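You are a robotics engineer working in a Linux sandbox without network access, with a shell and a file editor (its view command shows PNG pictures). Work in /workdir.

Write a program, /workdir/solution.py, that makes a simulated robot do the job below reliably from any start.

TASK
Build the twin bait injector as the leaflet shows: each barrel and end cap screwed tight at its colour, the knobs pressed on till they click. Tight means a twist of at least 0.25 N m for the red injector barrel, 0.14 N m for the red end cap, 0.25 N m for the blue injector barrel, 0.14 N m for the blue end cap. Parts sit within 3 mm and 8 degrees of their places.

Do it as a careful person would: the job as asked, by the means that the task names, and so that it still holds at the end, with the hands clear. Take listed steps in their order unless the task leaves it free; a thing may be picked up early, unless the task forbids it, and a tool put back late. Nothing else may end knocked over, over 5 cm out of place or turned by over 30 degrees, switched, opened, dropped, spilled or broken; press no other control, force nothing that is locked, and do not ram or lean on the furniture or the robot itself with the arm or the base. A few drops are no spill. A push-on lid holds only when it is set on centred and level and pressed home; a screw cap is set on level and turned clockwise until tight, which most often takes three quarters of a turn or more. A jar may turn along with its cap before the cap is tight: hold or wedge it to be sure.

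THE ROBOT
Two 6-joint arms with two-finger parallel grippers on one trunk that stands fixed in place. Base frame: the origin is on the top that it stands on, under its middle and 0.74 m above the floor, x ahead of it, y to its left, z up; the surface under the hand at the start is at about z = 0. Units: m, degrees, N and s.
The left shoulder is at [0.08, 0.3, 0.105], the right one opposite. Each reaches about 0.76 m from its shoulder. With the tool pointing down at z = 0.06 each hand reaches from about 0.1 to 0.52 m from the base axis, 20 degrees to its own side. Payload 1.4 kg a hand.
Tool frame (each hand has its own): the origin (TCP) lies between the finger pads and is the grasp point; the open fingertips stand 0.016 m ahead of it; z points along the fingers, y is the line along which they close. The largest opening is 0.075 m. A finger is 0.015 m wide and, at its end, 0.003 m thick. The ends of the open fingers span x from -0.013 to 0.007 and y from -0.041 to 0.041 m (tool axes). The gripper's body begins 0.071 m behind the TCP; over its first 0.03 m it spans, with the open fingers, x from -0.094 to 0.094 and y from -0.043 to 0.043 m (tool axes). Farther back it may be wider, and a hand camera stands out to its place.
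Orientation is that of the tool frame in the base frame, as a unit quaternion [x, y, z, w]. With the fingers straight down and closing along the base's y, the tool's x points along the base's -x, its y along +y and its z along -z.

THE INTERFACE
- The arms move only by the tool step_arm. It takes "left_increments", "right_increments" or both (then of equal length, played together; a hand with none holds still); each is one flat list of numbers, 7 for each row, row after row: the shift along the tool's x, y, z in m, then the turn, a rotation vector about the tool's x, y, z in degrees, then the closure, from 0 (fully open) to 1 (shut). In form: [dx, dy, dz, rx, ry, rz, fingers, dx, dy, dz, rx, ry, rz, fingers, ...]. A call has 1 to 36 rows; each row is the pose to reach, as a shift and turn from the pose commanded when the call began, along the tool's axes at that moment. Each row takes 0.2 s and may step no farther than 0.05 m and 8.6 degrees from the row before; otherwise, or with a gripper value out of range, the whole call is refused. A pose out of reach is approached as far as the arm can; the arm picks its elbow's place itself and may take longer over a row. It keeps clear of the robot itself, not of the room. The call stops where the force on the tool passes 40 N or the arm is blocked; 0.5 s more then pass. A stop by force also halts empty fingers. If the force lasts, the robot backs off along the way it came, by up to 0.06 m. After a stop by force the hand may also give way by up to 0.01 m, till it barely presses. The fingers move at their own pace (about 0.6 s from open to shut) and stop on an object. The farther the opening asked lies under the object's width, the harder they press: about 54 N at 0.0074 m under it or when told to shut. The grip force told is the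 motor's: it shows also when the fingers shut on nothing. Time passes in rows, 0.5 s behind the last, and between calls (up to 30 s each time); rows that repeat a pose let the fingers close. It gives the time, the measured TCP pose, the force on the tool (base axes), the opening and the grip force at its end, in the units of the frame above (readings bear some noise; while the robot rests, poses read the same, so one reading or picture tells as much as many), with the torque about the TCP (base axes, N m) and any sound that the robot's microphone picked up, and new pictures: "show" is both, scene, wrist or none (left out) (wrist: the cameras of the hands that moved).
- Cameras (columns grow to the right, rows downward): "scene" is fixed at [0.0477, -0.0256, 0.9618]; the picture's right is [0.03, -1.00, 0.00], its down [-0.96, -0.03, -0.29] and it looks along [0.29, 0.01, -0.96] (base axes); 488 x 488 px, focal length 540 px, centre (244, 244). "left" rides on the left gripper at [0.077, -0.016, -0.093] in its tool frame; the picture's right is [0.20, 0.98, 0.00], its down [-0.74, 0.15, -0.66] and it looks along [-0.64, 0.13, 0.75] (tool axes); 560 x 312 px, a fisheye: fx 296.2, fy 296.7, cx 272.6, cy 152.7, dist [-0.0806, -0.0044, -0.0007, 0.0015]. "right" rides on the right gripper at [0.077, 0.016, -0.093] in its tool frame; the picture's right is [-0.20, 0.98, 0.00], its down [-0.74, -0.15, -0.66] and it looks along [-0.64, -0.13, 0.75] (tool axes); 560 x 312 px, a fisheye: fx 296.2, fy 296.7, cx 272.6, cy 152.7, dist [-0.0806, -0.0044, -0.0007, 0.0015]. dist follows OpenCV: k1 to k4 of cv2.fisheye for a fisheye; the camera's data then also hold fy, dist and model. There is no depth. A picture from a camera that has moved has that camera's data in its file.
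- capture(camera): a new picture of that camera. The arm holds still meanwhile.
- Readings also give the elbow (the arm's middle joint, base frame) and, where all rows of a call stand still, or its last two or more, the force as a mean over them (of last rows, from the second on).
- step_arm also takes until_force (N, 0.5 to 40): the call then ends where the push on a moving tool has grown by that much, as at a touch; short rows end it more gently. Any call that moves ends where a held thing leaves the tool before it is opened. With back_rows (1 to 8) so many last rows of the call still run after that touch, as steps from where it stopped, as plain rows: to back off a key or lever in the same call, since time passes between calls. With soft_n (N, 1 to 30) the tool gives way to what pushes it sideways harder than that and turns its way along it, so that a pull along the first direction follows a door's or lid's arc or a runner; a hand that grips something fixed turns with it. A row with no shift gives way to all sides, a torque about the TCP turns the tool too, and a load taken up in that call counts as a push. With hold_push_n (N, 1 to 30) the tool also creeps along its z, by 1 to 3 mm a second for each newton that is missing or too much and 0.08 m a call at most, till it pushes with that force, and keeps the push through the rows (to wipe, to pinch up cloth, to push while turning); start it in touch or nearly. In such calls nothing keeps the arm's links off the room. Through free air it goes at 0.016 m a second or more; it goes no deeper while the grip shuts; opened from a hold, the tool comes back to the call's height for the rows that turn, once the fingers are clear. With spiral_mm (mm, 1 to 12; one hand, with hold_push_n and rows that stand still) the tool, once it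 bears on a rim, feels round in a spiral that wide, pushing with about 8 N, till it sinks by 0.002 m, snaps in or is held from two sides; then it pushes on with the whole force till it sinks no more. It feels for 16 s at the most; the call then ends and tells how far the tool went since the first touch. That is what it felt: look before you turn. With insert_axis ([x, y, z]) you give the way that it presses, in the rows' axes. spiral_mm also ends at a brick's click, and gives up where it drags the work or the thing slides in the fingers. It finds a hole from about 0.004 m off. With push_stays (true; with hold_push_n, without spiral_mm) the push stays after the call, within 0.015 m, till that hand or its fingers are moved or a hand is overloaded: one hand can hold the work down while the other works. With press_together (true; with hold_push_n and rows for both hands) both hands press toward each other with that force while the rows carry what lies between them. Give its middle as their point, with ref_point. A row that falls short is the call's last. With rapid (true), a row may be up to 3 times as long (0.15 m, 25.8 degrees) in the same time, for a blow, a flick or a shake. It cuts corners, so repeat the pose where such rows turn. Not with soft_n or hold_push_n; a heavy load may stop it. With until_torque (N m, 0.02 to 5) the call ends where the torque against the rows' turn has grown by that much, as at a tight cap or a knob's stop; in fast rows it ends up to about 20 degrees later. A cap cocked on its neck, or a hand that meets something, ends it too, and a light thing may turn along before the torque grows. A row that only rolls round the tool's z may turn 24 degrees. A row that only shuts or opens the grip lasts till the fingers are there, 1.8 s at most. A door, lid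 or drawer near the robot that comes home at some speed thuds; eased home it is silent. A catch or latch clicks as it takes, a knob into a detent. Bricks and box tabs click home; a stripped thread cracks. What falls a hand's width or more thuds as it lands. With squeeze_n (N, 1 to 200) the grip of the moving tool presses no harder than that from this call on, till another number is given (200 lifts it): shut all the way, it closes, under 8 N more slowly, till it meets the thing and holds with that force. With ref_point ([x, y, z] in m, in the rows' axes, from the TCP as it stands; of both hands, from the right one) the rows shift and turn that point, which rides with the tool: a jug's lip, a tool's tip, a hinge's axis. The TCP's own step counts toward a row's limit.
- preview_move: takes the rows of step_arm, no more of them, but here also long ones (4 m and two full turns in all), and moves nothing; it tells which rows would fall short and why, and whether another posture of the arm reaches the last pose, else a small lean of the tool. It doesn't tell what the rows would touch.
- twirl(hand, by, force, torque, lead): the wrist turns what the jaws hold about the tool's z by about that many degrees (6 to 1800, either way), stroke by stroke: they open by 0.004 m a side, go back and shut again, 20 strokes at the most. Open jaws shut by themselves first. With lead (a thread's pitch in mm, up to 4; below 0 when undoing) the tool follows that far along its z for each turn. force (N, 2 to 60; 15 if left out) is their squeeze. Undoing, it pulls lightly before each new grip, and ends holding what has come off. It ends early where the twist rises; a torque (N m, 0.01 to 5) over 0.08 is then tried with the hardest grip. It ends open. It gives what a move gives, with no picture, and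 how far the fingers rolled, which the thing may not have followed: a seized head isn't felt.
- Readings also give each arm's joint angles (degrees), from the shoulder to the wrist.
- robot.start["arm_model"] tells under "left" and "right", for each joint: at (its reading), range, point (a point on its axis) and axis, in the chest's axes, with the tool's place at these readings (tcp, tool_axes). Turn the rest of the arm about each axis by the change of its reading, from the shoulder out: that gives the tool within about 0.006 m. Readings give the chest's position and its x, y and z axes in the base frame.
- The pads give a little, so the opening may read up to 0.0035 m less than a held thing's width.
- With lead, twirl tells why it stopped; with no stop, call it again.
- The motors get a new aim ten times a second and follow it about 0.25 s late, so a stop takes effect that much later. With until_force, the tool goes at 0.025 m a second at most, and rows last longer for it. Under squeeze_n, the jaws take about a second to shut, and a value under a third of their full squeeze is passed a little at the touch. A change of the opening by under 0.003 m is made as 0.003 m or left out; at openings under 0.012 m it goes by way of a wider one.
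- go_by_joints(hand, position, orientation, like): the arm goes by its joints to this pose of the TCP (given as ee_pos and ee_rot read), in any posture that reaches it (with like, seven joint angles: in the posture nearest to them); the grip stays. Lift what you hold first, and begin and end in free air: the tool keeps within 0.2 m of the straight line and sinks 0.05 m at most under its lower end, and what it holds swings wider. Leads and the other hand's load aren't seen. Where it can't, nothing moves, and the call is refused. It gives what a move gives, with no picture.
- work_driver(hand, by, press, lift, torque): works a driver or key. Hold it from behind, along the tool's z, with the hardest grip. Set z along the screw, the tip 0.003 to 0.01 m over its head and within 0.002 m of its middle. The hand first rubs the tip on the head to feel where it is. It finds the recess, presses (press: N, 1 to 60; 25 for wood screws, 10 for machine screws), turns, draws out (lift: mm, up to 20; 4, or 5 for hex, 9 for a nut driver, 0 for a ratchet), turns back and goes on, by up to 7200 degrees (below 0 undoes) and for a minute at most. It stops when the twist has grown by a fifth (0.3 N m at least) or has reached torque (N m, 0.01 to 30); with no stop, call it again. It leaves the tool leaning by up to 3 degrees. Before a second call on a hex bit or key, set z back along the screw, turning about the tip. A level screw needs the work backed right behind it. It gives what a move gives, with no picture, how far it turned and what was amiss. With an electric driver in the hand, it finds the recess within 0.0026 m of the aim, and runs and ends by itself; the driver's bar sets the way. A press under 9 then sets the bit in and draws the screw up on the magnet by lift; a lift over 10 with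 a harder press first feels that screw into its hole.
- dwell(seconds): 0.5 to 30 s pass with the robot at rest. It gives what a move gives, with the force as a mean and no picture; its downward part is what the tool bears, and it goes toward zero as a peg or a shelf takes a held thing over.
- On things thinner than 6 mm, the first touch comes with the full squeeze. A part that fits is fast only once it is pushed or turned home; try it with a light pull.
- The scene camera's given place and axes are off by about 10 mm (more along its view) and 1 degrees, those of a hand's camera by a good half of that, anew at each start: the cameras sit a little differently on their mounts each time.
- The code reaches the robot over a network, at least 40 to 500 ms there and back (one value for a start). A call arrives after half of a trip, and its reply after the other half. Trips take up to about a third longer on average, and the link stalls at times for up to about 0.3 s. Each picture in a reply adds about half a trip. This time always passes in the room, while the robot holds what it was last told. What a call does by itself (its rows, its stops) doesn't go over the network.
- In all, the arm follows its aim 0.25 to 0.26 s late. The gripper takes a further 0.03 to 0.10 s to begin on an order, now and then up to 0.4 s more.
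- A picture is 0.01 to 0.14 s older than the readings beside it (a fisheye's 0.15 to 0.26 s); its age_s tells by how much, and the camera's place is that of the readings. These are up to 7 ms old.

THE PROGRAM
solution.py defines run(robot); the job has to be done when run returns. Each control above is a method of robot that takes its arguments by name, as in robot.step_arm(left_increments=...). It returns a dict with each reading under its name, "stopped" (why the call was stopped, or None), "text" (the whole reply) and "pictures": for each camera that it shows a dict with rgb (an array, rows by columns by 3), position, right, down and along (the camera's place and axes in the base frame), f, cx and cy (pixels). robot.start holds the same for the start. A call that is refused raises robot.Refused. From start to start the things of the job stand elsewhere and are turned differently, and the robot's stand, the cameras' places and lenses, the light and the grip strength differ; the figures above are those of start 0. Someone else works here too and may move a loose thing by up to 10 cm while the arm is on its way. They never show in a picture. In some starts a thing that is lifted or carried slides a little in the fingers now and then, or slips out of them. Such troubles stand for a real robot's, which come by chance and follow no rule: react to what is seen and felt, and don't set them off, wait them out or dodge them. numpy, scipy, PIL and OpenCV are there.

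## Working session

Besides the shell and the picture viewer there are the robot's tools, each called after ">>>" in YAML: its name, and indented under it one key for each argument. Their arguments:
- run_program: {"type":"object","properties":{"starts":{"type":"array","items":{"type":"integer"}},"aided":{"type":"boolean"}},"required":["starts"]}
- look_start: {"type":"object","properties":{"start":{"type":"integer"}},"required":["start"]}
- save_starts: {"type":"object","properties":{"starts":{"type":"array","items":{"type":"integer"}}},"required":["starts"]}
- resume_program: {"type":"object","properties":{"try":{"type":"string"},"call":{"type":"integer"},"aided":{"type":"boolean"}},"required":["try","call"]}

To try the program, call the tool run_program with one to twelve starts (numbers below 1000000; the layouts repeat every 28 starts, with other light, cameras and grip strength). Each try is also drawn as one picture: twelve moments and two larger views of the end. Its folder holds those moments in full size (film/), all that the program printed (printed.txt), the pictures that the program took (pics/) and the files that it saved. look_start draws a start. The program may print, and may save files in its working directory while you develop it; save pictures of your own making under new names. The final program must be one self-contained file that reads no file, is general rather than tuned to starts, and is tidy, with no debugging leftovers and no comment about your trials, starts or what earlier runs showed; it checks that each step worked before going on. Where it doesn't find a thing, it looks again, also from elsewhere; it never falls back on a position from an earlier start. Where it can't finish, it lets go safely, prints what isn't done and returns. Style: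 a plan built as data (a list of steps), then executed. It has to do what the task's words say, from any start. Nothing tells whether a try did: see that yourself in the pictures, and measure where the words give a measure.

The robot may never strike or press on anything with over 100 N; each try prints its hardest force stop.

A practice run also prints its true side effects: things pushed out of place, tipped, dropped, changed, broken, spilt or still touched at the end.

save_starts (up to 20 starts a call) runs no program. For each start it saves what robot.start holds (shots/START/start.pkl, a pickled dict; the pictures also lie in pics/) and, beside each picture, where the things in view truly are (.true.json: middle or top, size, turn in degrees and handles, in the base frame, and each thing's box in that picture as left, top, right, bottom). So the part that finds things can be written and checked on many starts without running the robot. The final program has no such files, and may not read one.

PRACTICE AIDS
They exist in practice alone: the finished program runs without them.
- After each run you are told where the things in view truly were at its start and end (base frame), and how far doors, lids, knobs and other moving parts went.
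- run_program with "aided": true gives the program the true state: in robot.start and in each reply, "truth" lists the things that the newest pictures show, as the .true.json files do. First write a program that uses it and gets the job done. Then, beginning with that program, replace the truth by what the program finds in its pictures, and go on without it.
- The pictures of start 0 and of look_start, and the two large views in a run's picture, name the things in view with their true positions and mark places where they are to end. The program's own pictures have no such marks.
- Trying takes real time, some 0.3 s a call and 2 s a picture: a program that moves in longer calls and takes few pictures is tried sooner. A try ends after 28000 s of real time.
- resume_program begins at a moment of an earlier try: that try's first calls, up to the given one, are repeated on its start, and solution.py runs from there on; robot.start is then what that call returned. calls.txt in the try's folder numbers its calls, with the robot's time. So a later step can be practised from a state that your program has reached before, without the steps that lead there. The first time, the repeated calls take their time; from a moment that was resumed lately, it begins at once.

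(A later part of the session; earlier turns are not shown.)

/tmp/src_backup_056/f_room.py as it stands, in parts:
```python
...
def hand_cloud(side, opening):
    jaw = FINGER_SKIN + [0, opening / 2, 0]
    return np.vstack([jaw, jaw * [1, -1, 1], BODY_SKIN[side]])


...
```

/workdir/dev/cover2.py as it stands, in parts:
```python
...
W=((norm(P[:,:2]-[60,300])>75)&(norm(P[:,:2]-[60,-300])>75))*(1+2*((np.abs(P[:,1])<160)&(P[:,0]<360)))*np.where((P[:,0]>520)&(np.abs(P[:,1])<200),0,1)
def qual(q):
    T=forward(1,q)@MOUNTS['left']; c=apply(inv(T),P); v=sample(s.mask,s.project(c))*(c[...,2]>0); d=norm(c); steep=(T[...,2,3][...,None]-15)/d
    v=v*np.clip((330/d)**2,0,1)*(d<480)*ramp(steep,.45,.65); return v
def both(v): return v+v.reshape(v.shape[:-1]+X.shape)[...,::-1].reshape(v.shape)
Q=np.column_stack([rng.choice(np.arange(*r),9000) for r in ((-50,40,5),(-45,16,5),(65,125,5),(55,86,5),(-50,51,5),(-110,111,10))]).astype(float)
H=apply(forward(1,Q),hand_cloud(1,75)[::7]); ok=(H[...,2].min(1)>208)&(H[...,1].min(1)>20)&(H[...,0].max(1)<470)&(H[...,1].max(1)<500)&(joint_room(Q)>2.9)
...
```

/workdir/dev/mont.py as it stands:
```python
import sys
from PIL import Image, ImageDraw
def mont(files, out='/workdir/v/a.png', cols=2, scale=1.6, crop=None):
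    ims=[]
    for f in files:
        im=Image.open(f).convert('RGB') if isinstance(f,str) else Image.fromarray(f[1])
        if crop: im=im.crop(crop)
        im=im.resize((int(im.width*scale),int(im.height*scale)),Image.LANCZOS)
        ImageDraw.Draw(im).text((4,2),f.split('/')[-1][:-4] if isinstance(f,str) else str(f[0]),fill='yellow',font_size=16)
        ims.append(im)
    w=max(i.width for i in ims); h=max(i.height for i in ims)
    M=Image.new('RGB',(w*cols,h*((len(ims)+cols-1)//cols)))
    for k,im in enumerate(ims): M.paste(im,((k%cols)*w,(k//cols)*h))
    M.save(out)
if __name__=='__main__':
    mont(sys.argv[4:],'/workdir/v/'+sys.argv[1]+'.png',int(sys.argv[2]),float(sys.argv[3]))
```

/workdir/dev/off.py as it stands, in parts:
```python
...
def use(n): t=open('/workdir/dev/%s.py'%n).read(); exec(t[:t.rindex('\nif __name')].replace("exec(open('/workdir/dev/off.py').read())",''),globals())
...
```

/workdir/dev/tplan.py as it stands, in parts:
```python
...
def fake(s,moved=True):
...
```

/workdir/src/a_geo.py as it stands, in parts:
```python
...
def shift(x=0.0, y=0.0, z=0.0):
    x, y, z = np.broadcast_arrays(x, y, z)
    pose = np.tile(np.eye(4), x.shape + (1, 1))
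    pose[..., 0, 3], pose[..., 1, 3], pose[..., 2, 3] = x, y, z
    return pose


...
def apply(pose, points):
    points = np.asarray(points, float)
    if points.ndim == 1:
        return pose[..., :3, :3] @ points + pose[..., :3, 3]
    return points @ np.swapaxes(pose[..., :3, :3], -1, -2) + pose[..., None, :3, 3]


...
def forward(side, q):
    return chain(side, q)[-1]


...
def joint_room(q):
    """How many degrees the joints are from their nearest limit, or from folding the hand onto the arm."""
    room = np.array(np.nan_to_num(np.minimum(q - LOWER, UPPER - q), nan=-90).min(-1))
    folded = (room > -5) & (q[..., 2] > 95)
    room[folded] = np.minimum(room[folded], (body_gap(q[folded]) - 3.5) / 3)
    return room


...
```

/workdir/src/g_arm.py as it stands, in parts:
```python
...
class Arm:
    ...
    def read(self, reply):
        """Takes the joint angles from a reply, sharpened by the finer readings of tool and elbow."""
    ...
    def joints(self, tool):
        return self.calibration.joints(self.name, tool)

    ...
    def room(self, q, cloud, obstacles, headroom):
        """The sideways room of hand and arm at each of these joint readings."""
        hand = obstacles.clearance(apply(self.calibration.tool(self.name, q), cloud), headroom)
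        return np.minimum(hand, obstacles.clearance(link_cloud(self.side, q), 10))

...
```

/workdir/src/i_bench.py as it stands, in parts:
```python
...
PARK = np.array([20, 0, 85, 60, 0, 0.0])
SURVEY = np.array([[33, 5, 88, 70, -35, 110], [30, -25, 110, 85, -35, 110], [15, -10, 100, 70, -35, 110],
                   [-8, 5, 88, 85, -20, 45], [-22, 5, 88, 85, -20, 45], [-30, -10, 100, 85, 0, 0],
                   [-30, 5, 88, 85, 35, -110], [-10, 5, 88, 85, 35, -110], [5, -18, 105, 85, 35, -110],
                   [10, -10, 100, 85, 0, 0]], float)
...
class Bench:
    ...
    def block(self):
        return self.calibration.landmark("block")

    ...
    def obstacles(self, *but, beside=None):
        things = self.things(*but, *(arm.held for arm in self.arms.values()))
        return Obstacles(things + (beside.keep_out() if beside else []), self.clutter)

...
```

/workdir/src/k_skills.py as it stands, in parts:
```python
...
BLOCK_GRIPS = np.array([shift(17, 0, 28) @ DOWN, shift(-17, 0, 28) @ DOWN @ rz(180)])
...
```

View /workdir/v/a.png

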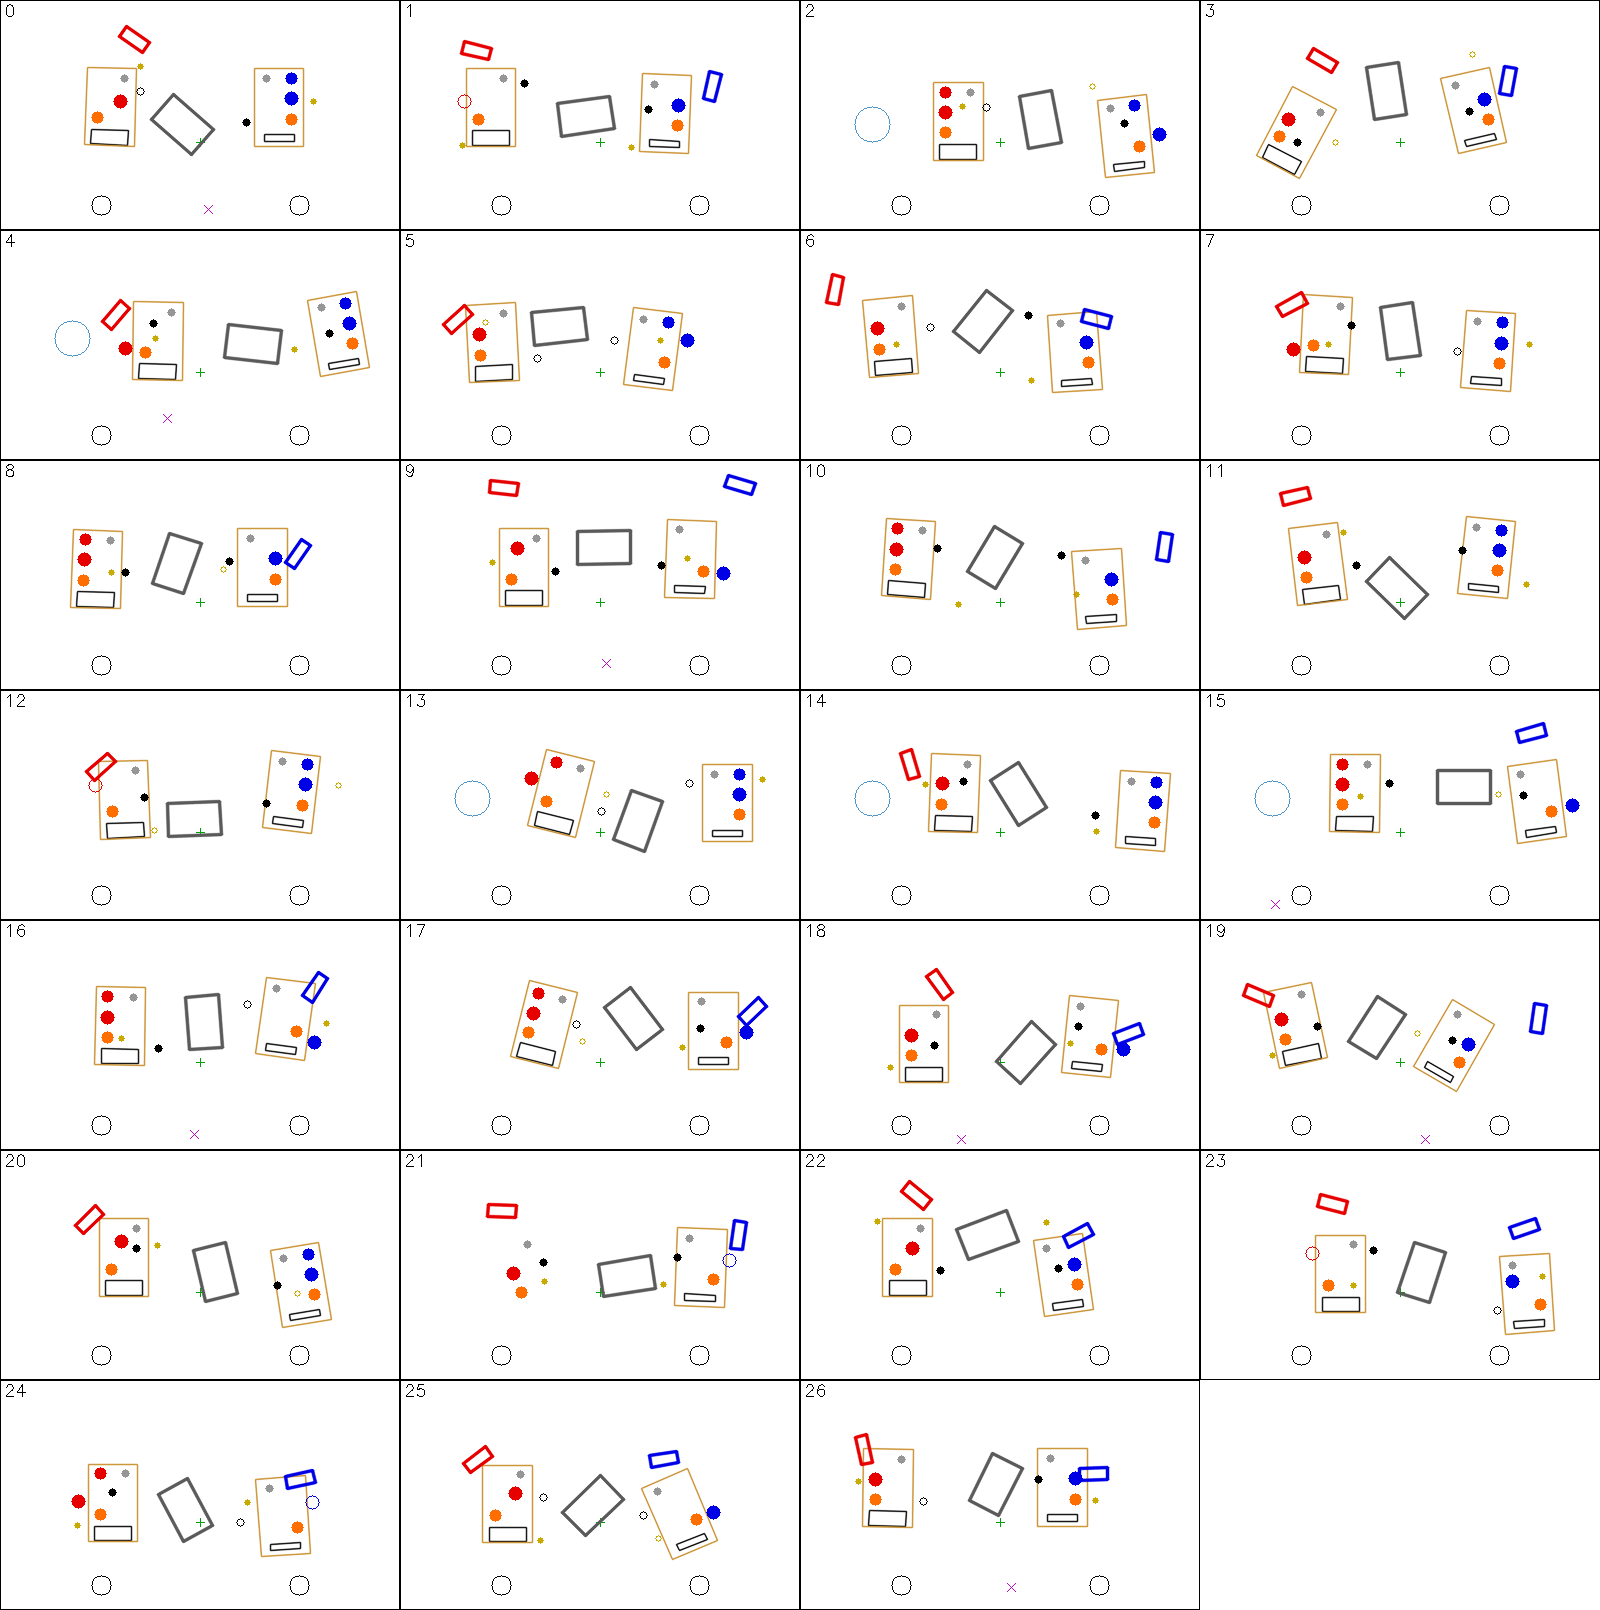

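```bash
cd /workdir; cat > dev/t1.py <<'E'
exec(open('/workdir/dev/off.py').read())
use('tplan')
for s in (6,9,22,7):
    b=fake(s,False); ob=b.obstacles('block')
    for a in b.arms.values():
        for g in BLOCK_GRIPS:
            for z in (0,24,60):
                q=a.joints(shift(z=z)@b.block@g); print(s,a.name,g[0,3],z,q,joint_room(q).round(),a.room(q[None],hand_cloud(a.side,66),ob,8) if np.isfinite(q).all() else '')
E
python3 dev/t1.py; grep -n "block\|set down" runs/057_start1/log.txt | head; grep -n "block\|set down\|look" runs/057_start4/log.txt | head -12
```

```text
6 left 17.0 0 [-35.11  23.53  98.03  58.01  -0.41 177.11] -59.0 [16.]
6 left 17.0 24 [-35.09  22.11  94.37  63.08  -0.41 177.09] -59.0 [16.]
6 left 17.0 60 [-35.05  20.83  87.86  70.87  -0.41 177.05] -59.0 [16.]
6 left -17.0 0 [-35.84  54.42  46.65  78.45  -0.41  -2.17] 10.0 [16.]
6 left -17.0 24 [-35.82  55.4   39.34  84.77  -0.41  -2.19] 3.0 [16.]
6 left -17.0 60 [nan nan nan nan nan nan] -90.0 
6 right 17.0 0 [52.47 55.8  43.8  79.77  0.56 89.54] 8.0 [16.]
6 right 17.0 24 [52.44 57.21 35.67 86.5   0.56 89.56] 2.0 [16.]
6 right 17.0 60 [nan nan nan nan nan nan] -90.0 
6 right -17.0 0 [ 38.49  63.41  29.5   86.58   0.44 -76.49] 1.0 [16.]
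6 right -17.0 24 [nan nan nan nan nan nan] -90.0 
6 right -17.0 60 [nan nan nan nan nan nan] -90.0 
9 left 17.0 0 [-35.09  39.21  73.53  66.8   -0.41 126.09] -8.0 [16.]
9 left 17.0 24 [-35.07  38.46  69.27  71.81  -0.41 126.07] -8.0 [16.]
9 left 17.0 60 [-35.03  38.4   61.19  79.95  -0.41 126.03] -8.0 [16.]
9 left -17.0 0 [nan nan nan nan nan nan] -90.0 
9 left -17.0 24 [nan nan nan nan nan nan] -90.0 
9 left -17.0 60 [nan nan nan nan nan nan] -90.0 
9 right 17.0 0 [44.33 59.75 36.49 83.21  0.49 46.67] 5.0 [16.]
9 right 17.0 24 [44.3  63.27 24.09 92.09  0.49 46.7 ] -4.0 [16.]
9 right 17.0 60 [nan nan nan nan nan nan] -90.0 
9 right -17.0 0 [  32.28   36.44   78.14   64.98    0.38 -121.28] -3.0 [16.]
9 right -17.0 24 [  32.26   35.55   74.06   69.95    0.38 -121.25] -3.0 [16.]
9 right -17.0 60 [  32.22   35.17   66.48   77.91    0.38 -121.22] -3.0 [16.]
22 left 17.0 0 [-30.76  30.98  86.89  61.72  -0.36 141.76] -24.0 [16.]
22 left 17.0 24 [-30.74  29.83  83.07  66.67  -0.36 141.74] -24.0 [16.]
22 left 17.0 60 [-30.71  28.99  76.12  74.46  -0.36 141.71] -24.0 [16.]
22 left -17.0 0 [-39.41  61.5   33.21  84.78  -0.45 -29.6 ] 3.0 [16.]
22 left -17.0 24 [nan nan nan nan nan nan] -90.0 
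22 left -17.0 60 [nan nan nan nan nan nan] -90.0 
22 right 17.0 0 [nan nan nan nan nan nan] -90.0 
22 right 17.0 24 [nan nan nan nan nan nan] -90.0 
22 right 17.0 60 [nan nan nan nan nan nan] -90.0 
22 right -17.0 0 [  35.9    51.31   52.36   75.84    0.41 -104.9 ] 12.0 [16.]
22 right -17.0 24 [  35.88   51.69   46.21   81.62    0.41 -104.88] 6.0 [16.]
22 right -17.0 60 [  35.85   55.16   31.42   92.94    0.41 -104.85] -5.0 [16.]
7 left 17.0 0 [ -50.3    31.17   86.34   61.92   -0.54 -121.7 ] -4.0 [16.]
7 left 17.0 24 [ -50.27   30.04   82.51   66.88   -0.54 -121.73] -4.0 [16.]
7 left 17.0 60 [ -50.22   29.22   75.53   74.67   -0.54 -121.78] -4.0 [16.]
7 left -17.0 0 [-37.75  50.79  53.28  75.43  -0.43  45.75] 13.0 [16.]
7 left -17.0 24 [-37.73  51.1   47.26  81.14  -0.43  45.73] 7.0 [16.]
7 left -17.0 60 [-37.7   54.21  33.21  92.1   -0.43  45.7 ] -4.0 [16.]
7 right 17.0 0 [ 48.51  28.06  91.15  60.24   0.53 139.49] -21.0 [16.]
7 right 17.0 24 [ 48.48  26.81  87.41  65.22   0.53 139.53] -22.0 [16.]
7 right 17.0 60 [ 48.43  25.78  80.67  72.99   0.53 139.58] -22.0 [16.]
7 right -17.0 0 [ 39.15  54.15  47.1   78.24   0.45 -31.14] 10.0 [16.]
7 right -17.0 24 [ 39.12  55.08  39.91  84.51   0.45 -31.12] 3.0 [16.]
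7 right -17.0 60 [nan nan nan nan nan nan] -90.0 
3:  50   111   29 STEP bring block
4:  50   111   29 block left [321.36  42.81 277.28] [225.  45. -90.] 24.0
5:  52   143   29   look {'block': 0.62, 'right board': 1.0} [321.52  42.69 277.27]
8:  57   163   29   set down [-4.39  1.38 -2.48  0.   -0.52 -0.08]
9:  60   168   29   look {'block': 0.7, 'right board': 1.0} [226.8   41.62 -89.92]
10:  60   168   29 CHECKPOINT 60 bring block
22:  74   210   32   look {'block': 0.77, 'left board': 1.0, 'right board': 1.0} [226.76  41.53 -89.91]
23:  76   216   33   look {'block': 0.86} [226.72  41.4  -89.93]
26:  79   222   33   look {'block': 0.82, 'right board': 1.0} [226.69  41.42 -89.92]
27:  80   222   33   look {'block': 0.88} [226.69  41.4  -89.92]
1:   0     0    2 STEP look around
2:  50    94   29 CHECKPOINT 50 look around
3:  50    94   29 STEP bring block
4:  50    94   29 block right [ 338.71 -155.17  264.04] [225. -45. -90.] 24.0
5:  52   126   29   look {'block': 0.79} [ 339.   -154.84  264.05]
8:  58   146   30   set down [-6.82  2.98 -1.8   0.02 -1.41 -0.45]
9:  61   150   30   look {'block': 0.36, 'left board': 0.69} [225. -45. -90.]
10:  61   150   30 TROUBLE bring block Failure('the block is not where it was') 
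11: 107   244   33 STEP bring block
12: 107   244   33 CHECKPOINT 107 bring block
14: 109   251   34   look {'left board': 1.0} [222.36 -40.78 -90.09]
15: 111   256   34   look {'left board': 1.0} [222.37 -40.74 -90.09]
```

```bash
cd /workdir; cat > dev/t1.py <<'E'
exec(open('/workdir/dev/cover2.py').read().split('Q=np.column_stack')[0])
f=lambda t:((1-np.exp(-t/1.2))*W).sum(-1)/W.sum()
def rep(R):
    R=np.array(R,float)
    for a,b in zip([PARK,*R],[*R,PARK]):
        H=apply(forward(1,np.linspace(a,b,14)),hand_cloud(1,75)); print(b.astype(int),H.min((0,1)).round(),H.max((0,1)).round(),joint_room(np.linspace(a,b,14)).min().round())
    print(f(both(qual(R)).sum(0)))
rep(SURVEY)
rep([[0,5,90,80,40,-80],[-5,5,90,85,45,-90],[-15,-25,115,85,40,-110],[-45,-30,115,80,30,-110],[-25,-25,98,70,0,0],[-10,-15,110,55,-40,90],[10,-30,115,80,-30,110],[10,-15,110,75,-40,100],[15,0,95,75,-50,60]])
E
python3 dev/t1.py; ls runs/057_start6 runs/057_start6/film | head -40; cat runs/057_start6/printed.txt | head
```

```text
[ 33   5  88  70 -35 110] [247. 274. 186.] [473. 513. 436.] 8.0
[ 30 -25 110  85 -35 110] [154. 246. 222.] [473. 513. 419.] 3.0
[ 15 -10 100  70 -35 110] [154. 216. 228.] [423. 425. 425.] 3.0
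[ -8   5  88  85 -20  45] [226. 116. 168.] [431. 409. 425.] 3.0
[-22   5  88  85 -20  45] [185.  77. 168.] [427. 303. 384.] 3.0
[-30 -10 100  85   0   0] [108.  77. 162.] [393. 264. 388.] 3.0
[ -30    5   88   85   35 -110] [108. 102. 163.] [441. 339. 399.] 3.0
[ -10    5   88   85   35 -110] [267. 107. 207.] [443. 417. 399.] 3.0
[   5  -18  105   85   35 -110] [183. 202. 207.] [441. 491. 415.] 3.0
[ 10 -10 100  85   0   0] [121. 268. 164.] [354. 492. 414.] 3.0
[20  0 85 60  0  0] [136. 268. 165.] [459. 498. 436.] 3.0
0.8775977826650755
[  0   5  90  80  40 -80] [218. 252. 176.] [459. 498. 436.] 8.0
[ -5   5  90  85  45 -90] [290. 227. 210.] [440. 467. 412.] 3.0
[ -15  -25  115   85   40 -110] [158. 211. 211.] [424. 442. 417.] 3.0
[ -45  -30  115   80   30 -110] [117. 137. 209.] [325. 420. 402.] 3.0
[-25 -25  98  70   0   0] [109. 122. 197.] [333. 363. 461.] 8.0
[-10 -15 110  55 -40  90] [109.  82. 200.] [399. 306. 461.] 18.0
[ 10 -30 115  80 -30 110] [159.  90. 206.] [399. 371. 413.] 8.0
[ 10 -15 110  75 -40 100] [159. 172. 209.] [366. 384. 399.] 8.0
[ 15   0  95  75 -50  60] [223. 176. 207.] [441. 421. 418.] 13.0
[20  0 85 60  0  0] [247. 204. 179.] [460. 498. 436.] 13.0
0.8884218211225864
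runs/057_start6:
calls.txt
ck_50.pkl
film
film.png
log.txt
pics
printed.txt
shots.pkl
solution.py

runs/057_start6/film:
00_0s.png
01_24s.png
02_48s.png
03_73s.png
04_97s.png
05_156s.png
06_200s.png
07_253s.png
08_318s.png
09_394s.png
10_492s.png
11_604s.png
solution.py:930: RuntimeWarning: overflow encountered in multiply
  return cv2.distanceTransform((self.height(GRID) < height).astype(np.uint8), cv2.DIST_L2, 5) * CELL
bring block: no way to move the block was found
bring block: no way to move the block was found
bring block: no way to move the block was found
bring block: no way to move the block was found
bring block: no way to move the block was found
bring block: no way to move the block was found
Not done: bring block; fit insert at red; fit insert at blue; fit ring at red; fit ring at blue; fit red barrel; screw red barrel; fit blue barrel; screw blue barrel; fit brace; fit rod at red; fit rod at blue; fit red cap; screw red cap; fit blue cap; screw blue cap; fit link; fit knob at red; fit knob at blue; clear hands
```

```bash
cd /workdir; cat src/c_vision.py src/e_find.py
```

```text
# ---------------------------------------------------------------- pictures

MOUNTS = {name: frame(np.array([[0.2029 * side, -0.7385, -0.6430], [0.9792, 0.1530 * side, 0.1333 * side],
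                                [0.0, -0.6567, 0.7542]]), (77.5, -16.05 * side, -93.9))
          for name, side in SIDES.items()}
TABLE_GREEN = np.array([0.308, 0.378, 0.314])


def ramp(value, zero, one):
    return np.clip((value - zero) / (one - zero), 0, 1)


def sample(image, uv, smooth=cv2.INTER_LINEAR):
    """The image's values at these pixel positions."""
    flat = np.asarray(uv, np.float32).reshape(-1, 2)
    padded = np.zeros((-(-len(flat) // 1024) * 1024 or 1024, 2), np.float32)
    padded[:len(flat)] = flat
    values = cv2.remap(image, padded.reshape(-1, 1024, 2), None, smooth, borderMode=cv2.BORDER_REPLICATE)
    return values.reshape((-1,) + image.shape[2:])[:len(flat)].reshape(uv.shape[:-1] + image.shape[2:])


def table_cast(rgb):
    """The gains that give the table its usual green, or None if little of it shows."""
    pixels = rgb[::4, ::4].reshape(-1, 3).astype(float)
    share = pixels / (pixels.sum(1, keepdims=True) + 1)
    table = (share[:, 1] - share[:, [0, 2]].mean(1) > 0.05) & (share[:, 2] > 0.25) & (pixels[:, 1] > 60)
    return TABLE_GREEN / np.median(share[table], 0) if table.mean() > 0.15 else None


class Shot:
    """A hand camera's picture, with the state of the arm that took it."""

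    def __init__(self, picture, name, aim, opening, gains):
        self.name, self.opening = name, opening
        self.rgb = (picture["rgb"] * gains).astype(np.float32)
        self.focal, self.middle = np.array([picture["f"], picture["fy"]]), np.array([picture["cx"], picture["cy"]])
        self.distortion = np.array(picture["dist"], float)
        told = frame(np.transpose([picture[k] for k in ("right", "down", "along")]), np.array(picture["position"]) * 1000)
        self.q = inverse(SIDES[name], told @ inv(MOUNTS[name]))
        self.strain = aim - self.q
        self.tool = self.camera = self.mask = None
        self.layers, self.floors = {}, {}

    def settle(self, tool, camera):
        self.tool, self.camera, self.floors = tool, camera, {}

    def project(self, points):
        """Pixel positions of points given in the camera's frame."""
        off_axis = np.hypot(points[..., 0], points[..., 1]) + 1e-9
        angle = np.minimum(np.arctan2(off_axis, points[..., 2]), 1.5)
        square = angle * angle
        k1, k2, k3, k4 = self.distortion
        scale = angle * (1 + square * (k1 + square * (k2 + square * (k3 + square * k4)))) / off_axis
        return points[..., :2] * scale[..., None] * self.focal + self.middle

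    def pixels(self, points):
        return self.project(apply(inv(self.camera), points))

    def footprints(self):
        """Where the ray of each pixel meets the table's plane; far off for those that do not."""
        angles = np.linspace(0, 1.5, 60)
        radii = (self.project(np.column_stack([np.sin(angles), 0 * angles, np.cos(angles)])) - self.middle) / self.focal
        offsets = (np.moveaxis(np.indices(self.rgb.shape[:2])[::-1], 0, -1) - self.middle) / self.focal
        angle = np.interp(norm(offsets), radii[:, 0], angles)
        rays = np.dstack([unit(offsets) * np.sin(angle)[..., None], np.cos(angle)]) @ self.camera[:3, :3].T
        return self.camera[:3, 3] + rays * self.camera[2, 3] / np.maximum(-rays[..., 2:], 0.01)

    def in_frame(self, uv):
        """Clear of the picture's border, its dark corners and the gripper's body."""
        return (uv[..., 1] > 3) & (uv[..., 1] < 268) & (norm(uv - self.middle) < 268)

    def layer(self, name):
        """How much each pixel looks like this colour, from 0 to 1."""
        if name not in self.layers:
            self.layers[name] = self.likeness(name).astype(np.float32)
        return self.layers[name]

    def silhouette(self, things):
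        image = np.zeros(self.rgb.shape[:2], np.uint8)
        for shape, pose in things:
            corners = apply(pose, shape.triangles.reshape(-1, 3)).reshape(-1, 3, 1, 3)
            shares = np.arange(0, 1, 0.125 if shape.radius > 45 else 1)[:, None]
            outlines = self.pixels((corners + (np.roll(corners, -1, 1) - corners) * shares).reshape(len(corners), -1, 3))
            for outline in outlines[self.in_frame(outlines).any(1)].round().astype(np.int32):
                cv2.fillPoly(image, [outline], 1)
        return image

    def without(self, mask, things):
        """The mask with the things blanked out."""
        return cv2.erode((mask * (1 - self.silhouette(things))).astype(np.uint8), np.ones((5, 5))).astype(np.float32)

    def ignore(self, things=()):
        """Leaves the fingers and these things out of the search for colours."""
        if "clear" not in self.layers:
            pixels = np.moveaxis(np.indices(self.rgb.shape[:2])[::-1], 0, -1)
            self.layers["clear"] = self.without(self.in_frame(pixels), fingers_at(self.tool, self.opening))
        self.mask = self.without(self.layers["clear"], things) if things else self.layers["clear"]

    def likeness(self, name):
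        if "hsv" not in self.layers:
            self.layers["hsv"] = cv2.cvtColor(cv2.GaussianBlur(self.rgb, (0, 0), 0.7) + 2, cv2.COLOR_RGB2HSV)
        hue, saturation, value = np.moveaxis(self.layers["hsv"], -1, 0)

        def near(wanted, width, soft):
            return ramp(np.abs(wrap(hue - wanted)), width + soft, width)

        if name == "table":
            return near(135, 32, 14) * ramp(saturation, 0.11, 0.19)
        if name == "off table":
            return 1 - self.layer("table")
        if name == "wood":
            return near(34, 12, 14) * ramp(saturation, 0.22, 0.34) * ramp(saturation, 0.76, 0.66)
        if name == "brass":
            return np.maximum(near(52, 13, 5) * ramp(saturation, 0.52, 0.64),
                              near(55, 9, 5) * ramp(saturation, 0.25, 0.4) * ramp(value, 170, 210))
        if name == "orange":
            return near(18, 5, 5) * ramp(saturation, 0.52, 0.66)
        if name == "red":
            return near(358, 9, 7) * ramp(saturation, 0.3, 0.55)
        if name == "blue":
            return near(228, 14, 7) * ramp(saturation, 0.3, 0.55)
        if name == "red patch":
            return near(357, 14, 12) * ramp(saturation, 0.25, 0.5)
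        if name == "blue patch":
            return near(220, 16, 14) * ramp(saturation, 0.25, 0.5)
        if name == "paper":
            return ramp(saturation, 0.26, 0.18) * ramp(value, 70, 100)
        plain = ramp(saturation, 0.24, 0.13)
        if name in ("black", "dark"):
            brightest = 80 if name == "black" else 110
            return np.maximum(plain * ramp(value, brightest + 25, brightest),
                              near(35, 30, 30) * ramp(saturation, 0.65, 0.55) * ramp(value, 62, 45))
        greenish = near(135, 32, 14) * ramp(saturation, 0.08, 0.15)
        return plain * ramp(value, 55, 85) * (1 - greenish * (name == "pale"))

    def visible_edges(self, shape, view, others):
        """The shape's edge samples in sight, and which of them border on the background."""
        eye = inv(view)[:3, 3]
        sight = eye - shape.points
        one, two = np.sum(shape.one * sight, 1) > 0, np.sum(shape.two * sight, 1) > 0
        chosen = np.flatnonzero((one != two) | (one & two & shape.sharp))
        chosen = chosen[self.in_frame(self.project(apply(view, shape.points[chosen])))]
        chosen = chosen[~shape.hides(shape.points[chosen], eye, grow=-0.15)]
        for other, other_view in others:
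            local = inv(other_view) @ view
            middle = apply(other_view, other.centre)
            rays = unit(apply(view, shape.points[chosen]))
            close = np.flatnonzero(norm(np.cross(rays, middle)) < other.radius + 2)
            if len(close) and other.distance(apply(local, eye)) > 1:
                hidden = other.hides(apply(local, shape.points[chosen[close]]), apply(local, eye), grow=0.8, start=0.012)
                chosen = np.delete(chosen, close[hidden])
        outline = one[chosen] != two[chosen]
        beside = shape.points[chosen[outline]] + 1.0 * shape.outward[chosen[outline]]
        outline[outline] = ~shape.hides(beside, eye, start=-np.inf)
        return chosen, outline

    def edges(self, shape, view, reach, others):
        """Seeks the shape's edges within reach pixels of where the view (camera from shape) puts them.

        Gives how each sample moves across its edge with a twist of the shape, how far off its edge
        lies, and how many were sought. A long reach goes by colour, a short one by contrast.
        """
        chosen, outline = self.visible_edges(shape, view, others)
        colours = np.where(outline, shape.colour, shape.inside[chosen])
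        if reach > 3:
            chosen, colours = chosen[colours != ""], colours[colours != ""]
        points = shape.points[chosen]
        uv = self.project(apply(view, points))
        moves = np.stack([self.project(apply(view, points + 0.01 * axis)) - uv for axis in np.eye(3)], 2) / 0.01
        tangent = unit(np.einsum("nij,nj->ni", moves, shape.tangents[chosen]))
        normal = tangent[:, ::-1] * [1, -1]
        slope = np.einsum("ni,nij->nj", normal, moves)
        sign = np.where(np.sum(slope * shape.outward[chosen], 1) < 0, -1, 1)[:, None]
        normal, slope = normal * sign, slope * sign
        steps = np.arange(-reach - 1.5, reach + 1.6, 0.5)
        lines = (uv[:, None, None] + steps[:, None] * normal[:, None, None]
                 + np.array([-1, 0, 1])[:, None, None] * tangent[:, None, None])
        if reach > 3:
            profile = np.zeros(lines.shape[::2])
            for colour in set(colours):
                profile[colours == colour] = sample(self.layer(colour), lines[colours == colour]).mean(1)
            contrast = 40 * (profile[:, :-4] - profile[:, 4:])
            steps = steps[2:-2]
        else:
            profile = sample(self.rgb, lines, cv2.INTER_CUBIC).mean(1)
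            contrast = norm(profile[:, 2:] - profile[:, :-2])
            steps = steps[1:-1]
        offset, strength = best_peaks(contrast, steps, reach)
        found = strength > 7
        rows = np.hstack([slope, np.radians(np.cross(points, slope))])
        return rows[found], offset[found], len(chosen)


def best_peaks(contrast, steps, reach):
    """The strongest peak of each profile, nearer ones preferred, to a fraction of a step."""
    before, here, after = contrast[:, :-2], contrast[:, 1:-1], contrast[:, 2:]
    merit = ((here >= before) & (here > after)) * here * np.exp(-0.8 * (steps[1:-1] / reach) ** 2)
    row, best = np.arange(len(contrast)), merit.argmax(1)
    before, here, after = before[row, best], here[row, best], after[row, best]
    offset = steps[1:-1][best] + np.clip(0.25 * (before - after) / np.minimum(before - 2 * here + after, -1e-6), -0.5, 0.5)
    return offset, np.where(merit[row, best] > 0, here, 0)


def robust_step(groups, prior, away, reach):
    """The change of the unknowns that best fits groups of (rows, offsets), and the information on them.

    The prior is an information matrix; the unknowns now stand `away` from its mean.
    """
    step, information = np.zeros(len(prior)), prior
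    for scale in (reach / 2, reach / 4, reach / 6 + 0.1, reach / 8 + 0.15):
        information, pull = prior.copy(), -prior @ away
        for rows, offsets in groups:
            weight = 1 / (1 + ((rows @ step - offsets) / scale) ** 2) / (1 + len(offsets) / 40)
            weight /= (0.25 + reach / 12) ** 2
            information += (rows.T * weight) @ rows
            pull += rows.T @ (weight * offsets)
        step = np.linalg.solve(information, pull)
    return step, information


# ---------------------------------------------------------------- finding things

CORNER, EXTENT, CELL = np.array([-40, -740]), np.array([780, 1480]), 4
GRID = CORNER + (np.moveaxis(np.indices(EXTENT // CELL), 0, -1) + 0.5) * CELL


def floor_views(shots, colour, z):
    """For each shot, how well it sees each place at height z, and how much that looks like a colour."""
    points = np.dstack([GRID, np.full(GRID.shape[:2], z)])
    for shot in shots:
        if z not in shot.floors:
            sight = unit(shot.camera[:3, 3] - points)
            shot.floors[z] = shot.pixels(points).astype(np.float32), np.maximum(sight[..., 2], 0).astype(np.float32) ** 3
        uv, steepness = shot.floors[z]
        yield steepness * sample(shot.mask, uv), sample(shot.layer(colour), uv)


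def floor_map(shots, colour, z):
    total, weights = 0.0, 1e-2
    for weight, likeness in floor_views(shots, colour, z):
        total, weights = total + weight * likeness, weights + weight
    return total / weights


def best_placement(shots, patches, allowed=True, yaws=range(0, 360, 6)):
    """Where a flat pattern of (colour, height, weight, outline, hole) fits best: score, x, y and yaw."""
    maps = {(colour, z): floor_map(shots, colour, z) for colour, z, *_ in patches}
    half = int(max(norm(outline[:, :2]).max() for _, _, _, outline, _ in patches) / CELL) + 2
    best = (-np.inf,)
    for yaw in yaws:
        score = 0.0
        for colour, z, weight, *outlines in patches:
            kernel = np.zeros((2 * half + 1,) * 2, np.float32)
            for outline, value in zip(outlines, (1, 0)):
                if outline is not None:
                    corners = (apply(rz(yaw), outline)[:, 1::-1] / CELL + half) * 16
                    cv2.fillConvexPoly(kernel, corners.round().astype(np.int32), value, shift=4)
            score = score + weight * cv2.filter2D(maps[colour, z], -1, kernel / kernel.sum())
        score = np.where(allowed, score, -np.inf)
        cell = np.unravel_index(score.argmax(), score.shape)
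        best = max(best, (score[cell], *GRID[cell], yaw))
    return best


def seek_block(shots, allowed):
    base = rectangle(-80, 80, -50, 50, 0)
    return best_placement(shots, [
        ("grey", 33, 0.25, rectangle(-56, 56, -22, 22, 0), None),
        ("table", 10, -0.5, base, None),
        ("red patch", 10, 0.25, rectangle(-56, -30, -45, -32, 0), None),
        ("blue patch", 10, 0.25, rectangle(30, 56, -45, -32, 0), None),
        ("table", 10, 0.25, rectangle(-100, 100, -70, 70, 0), base * 1.1)], allowed)


def seek_board(shots, allowed, side):
    top = rectangle(-75, 75, -117, 117, 0)
    return best_placement(shots, [
        ("wood", 10, 1.0, top, None),
        ("wood", 10, -1.0, rectangle(-95, 95, -137, 137, 0), top),
        ("orange", 22, 0.3, circle(22, 0, -38 * side, -35), None)], allowed & (GRID[..., 1] * side > 0))


def seek_leaflet(shots):
    patches = [("table", 10, 1.0, rectangle(-30, -5, -210, 210, 0), None)]
    for z in (10, 33, 90):
        depth = z * CARD[2, 0] / CARD[2, 2]
        face = rectangle(depth, depth + 12, -210, 210, 0)
        patches += [("table", z, -0.6, face, None), ("paper", z, 0.3, face, None),
                    ("table", z, 0.2, rectangle(depth, depth + 12, -235, 235, 0), face)]
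    _, x, y, yaw = best_placement(shots, patches, (GRID[..., 0] > 330) & (np.abs(GRID[..., 1]) < 350), range(-45, 46, 3))
    return fit_pose(LEAFLET, shift(x, y) @ rz(yaw), shots, [], (10, 10, 1, 0.2, 0.2, 3), (16, 10, 6, 4))[0]


def seek_clutter(shots, things):
    """A height map of whatever else covers the table, and of the walls that may stand at its edges."""
    views = list(floor_views(shots, "table", 10))
    seen = np.max([weight > 0.05 for weight, _ in views], 0)
    bare = np.max([(weight > 0.05) * likeness for weight, likeness in views], 0) > 0.6
    known = Obstacles(things, np.zeros(EXTENT, np.float32)).height(GRID, 11) > 0
    disc = cv2.getStructuringElement(cv2.MORPH_ELLIPSE, (15, 15))
    covered = cv2.morphologyEx((seen & ~bare & ~known).astype(np.uint8), cv2.MORPH_OPEN, disc)
    depth = cv2.distanceTransform(covered, cv2.DIST_L2, 5) * CELL
    heights = np.minimum(covered * 15 + 2.5 * depth, 105).astype(np.float32)
    rows, columns = (np.flatnonzero(bare.sum(axis) > 25) for axis in (1, 0))
    heights[rows[-1]:] = heights[:, :columns[0] + 1] = heights[:, columns[-1]:] = 900
    return np.kron(heights, np.ones((CELL, CELL), np.float32))


def fit_pose(shape, pose, shots, others, sigma, reaches, axes=np.eye(3), slack=0.5):
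    """Fits a shape's edges to the shots; gives its pose and the share of its edges that was found.

    Sigma is the doubt about the given pose, along and about the axes; slack is that of the cameras' places.
    """
    pivot = frame(axes, apply(pose, shape.centre))
    doubts = np.concatenate([sigma, np.full(3 * len(shots), slack)])
    unknowns, prior = np.zeros(len(doubts)), np.diag(1 / doubts ** 2)
    seen_from = [(inv(shot.camera), others + fingers_at(shot.tool, shot.opening)) for shot in shots]
    seen_from = [(view, [(other, view @ place) for other, place in near]) for view, near in seen_from]
    groups, sought = [], 0
    for reach in reaches:
        poses = pivot @ twist(unknowns[:6] + 1e-3 * np.vstack([np.zeros(6), np.eye(6)])) @ inv(pivot) @ pose
        change = untwist(inv(poses[0]) @ poses[1:]).T / 1e-3
        groups, sought = [], 0
        for k, (shot, (view, near)) in enumerate(zip(shots, seen_from)):
            own = slice(6 + 3 * k, 9 + 3 * k)
            found, offsets, count = shot.edges(shape, view @ shift(*unknowns[own]) @ poses[0], reach, near)
            rows = np.zeros((len(found), len(unknowns)))
            rows[:, :6], rows[:, own] = found @ change, found[:, :3] @ poses[0, :3, :3].T
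            groups.append((rows, offsets))
            sought += count
        unknowns += robust_step(groups, prior, unknowns, reach)[0]
    share = sum(np.sum(np.abs(offsets) < 0.7) for _, offsets in groups) / max(sought, 12)
    return pivot @ twist(unknowns[:6]) @ inv(pivot) @ pose, share


def refit_pose(shape, pose, shots, others, sigma, axes=np.eye(3)):
    """Fits a shape that should be about where it was; only if that fails does it look farther."""
    near = fit_pose(shape, pose, shots, others, sigma, (3, 3, 2, 1.5), axes, 0.15)
    if near[1] > 0.65:
        return near
    wider = [fit_pose(shape, pose, shots, others, np.multiply(sigma, 3), reaches, axes, 0.15)
             for reaches in ((7, 5, 3, 2, 1.5), (18, 12, 8, 5, 3, 2, 1.5))]
    return max([near] + wider, key=lambda fit: fit[1])
```

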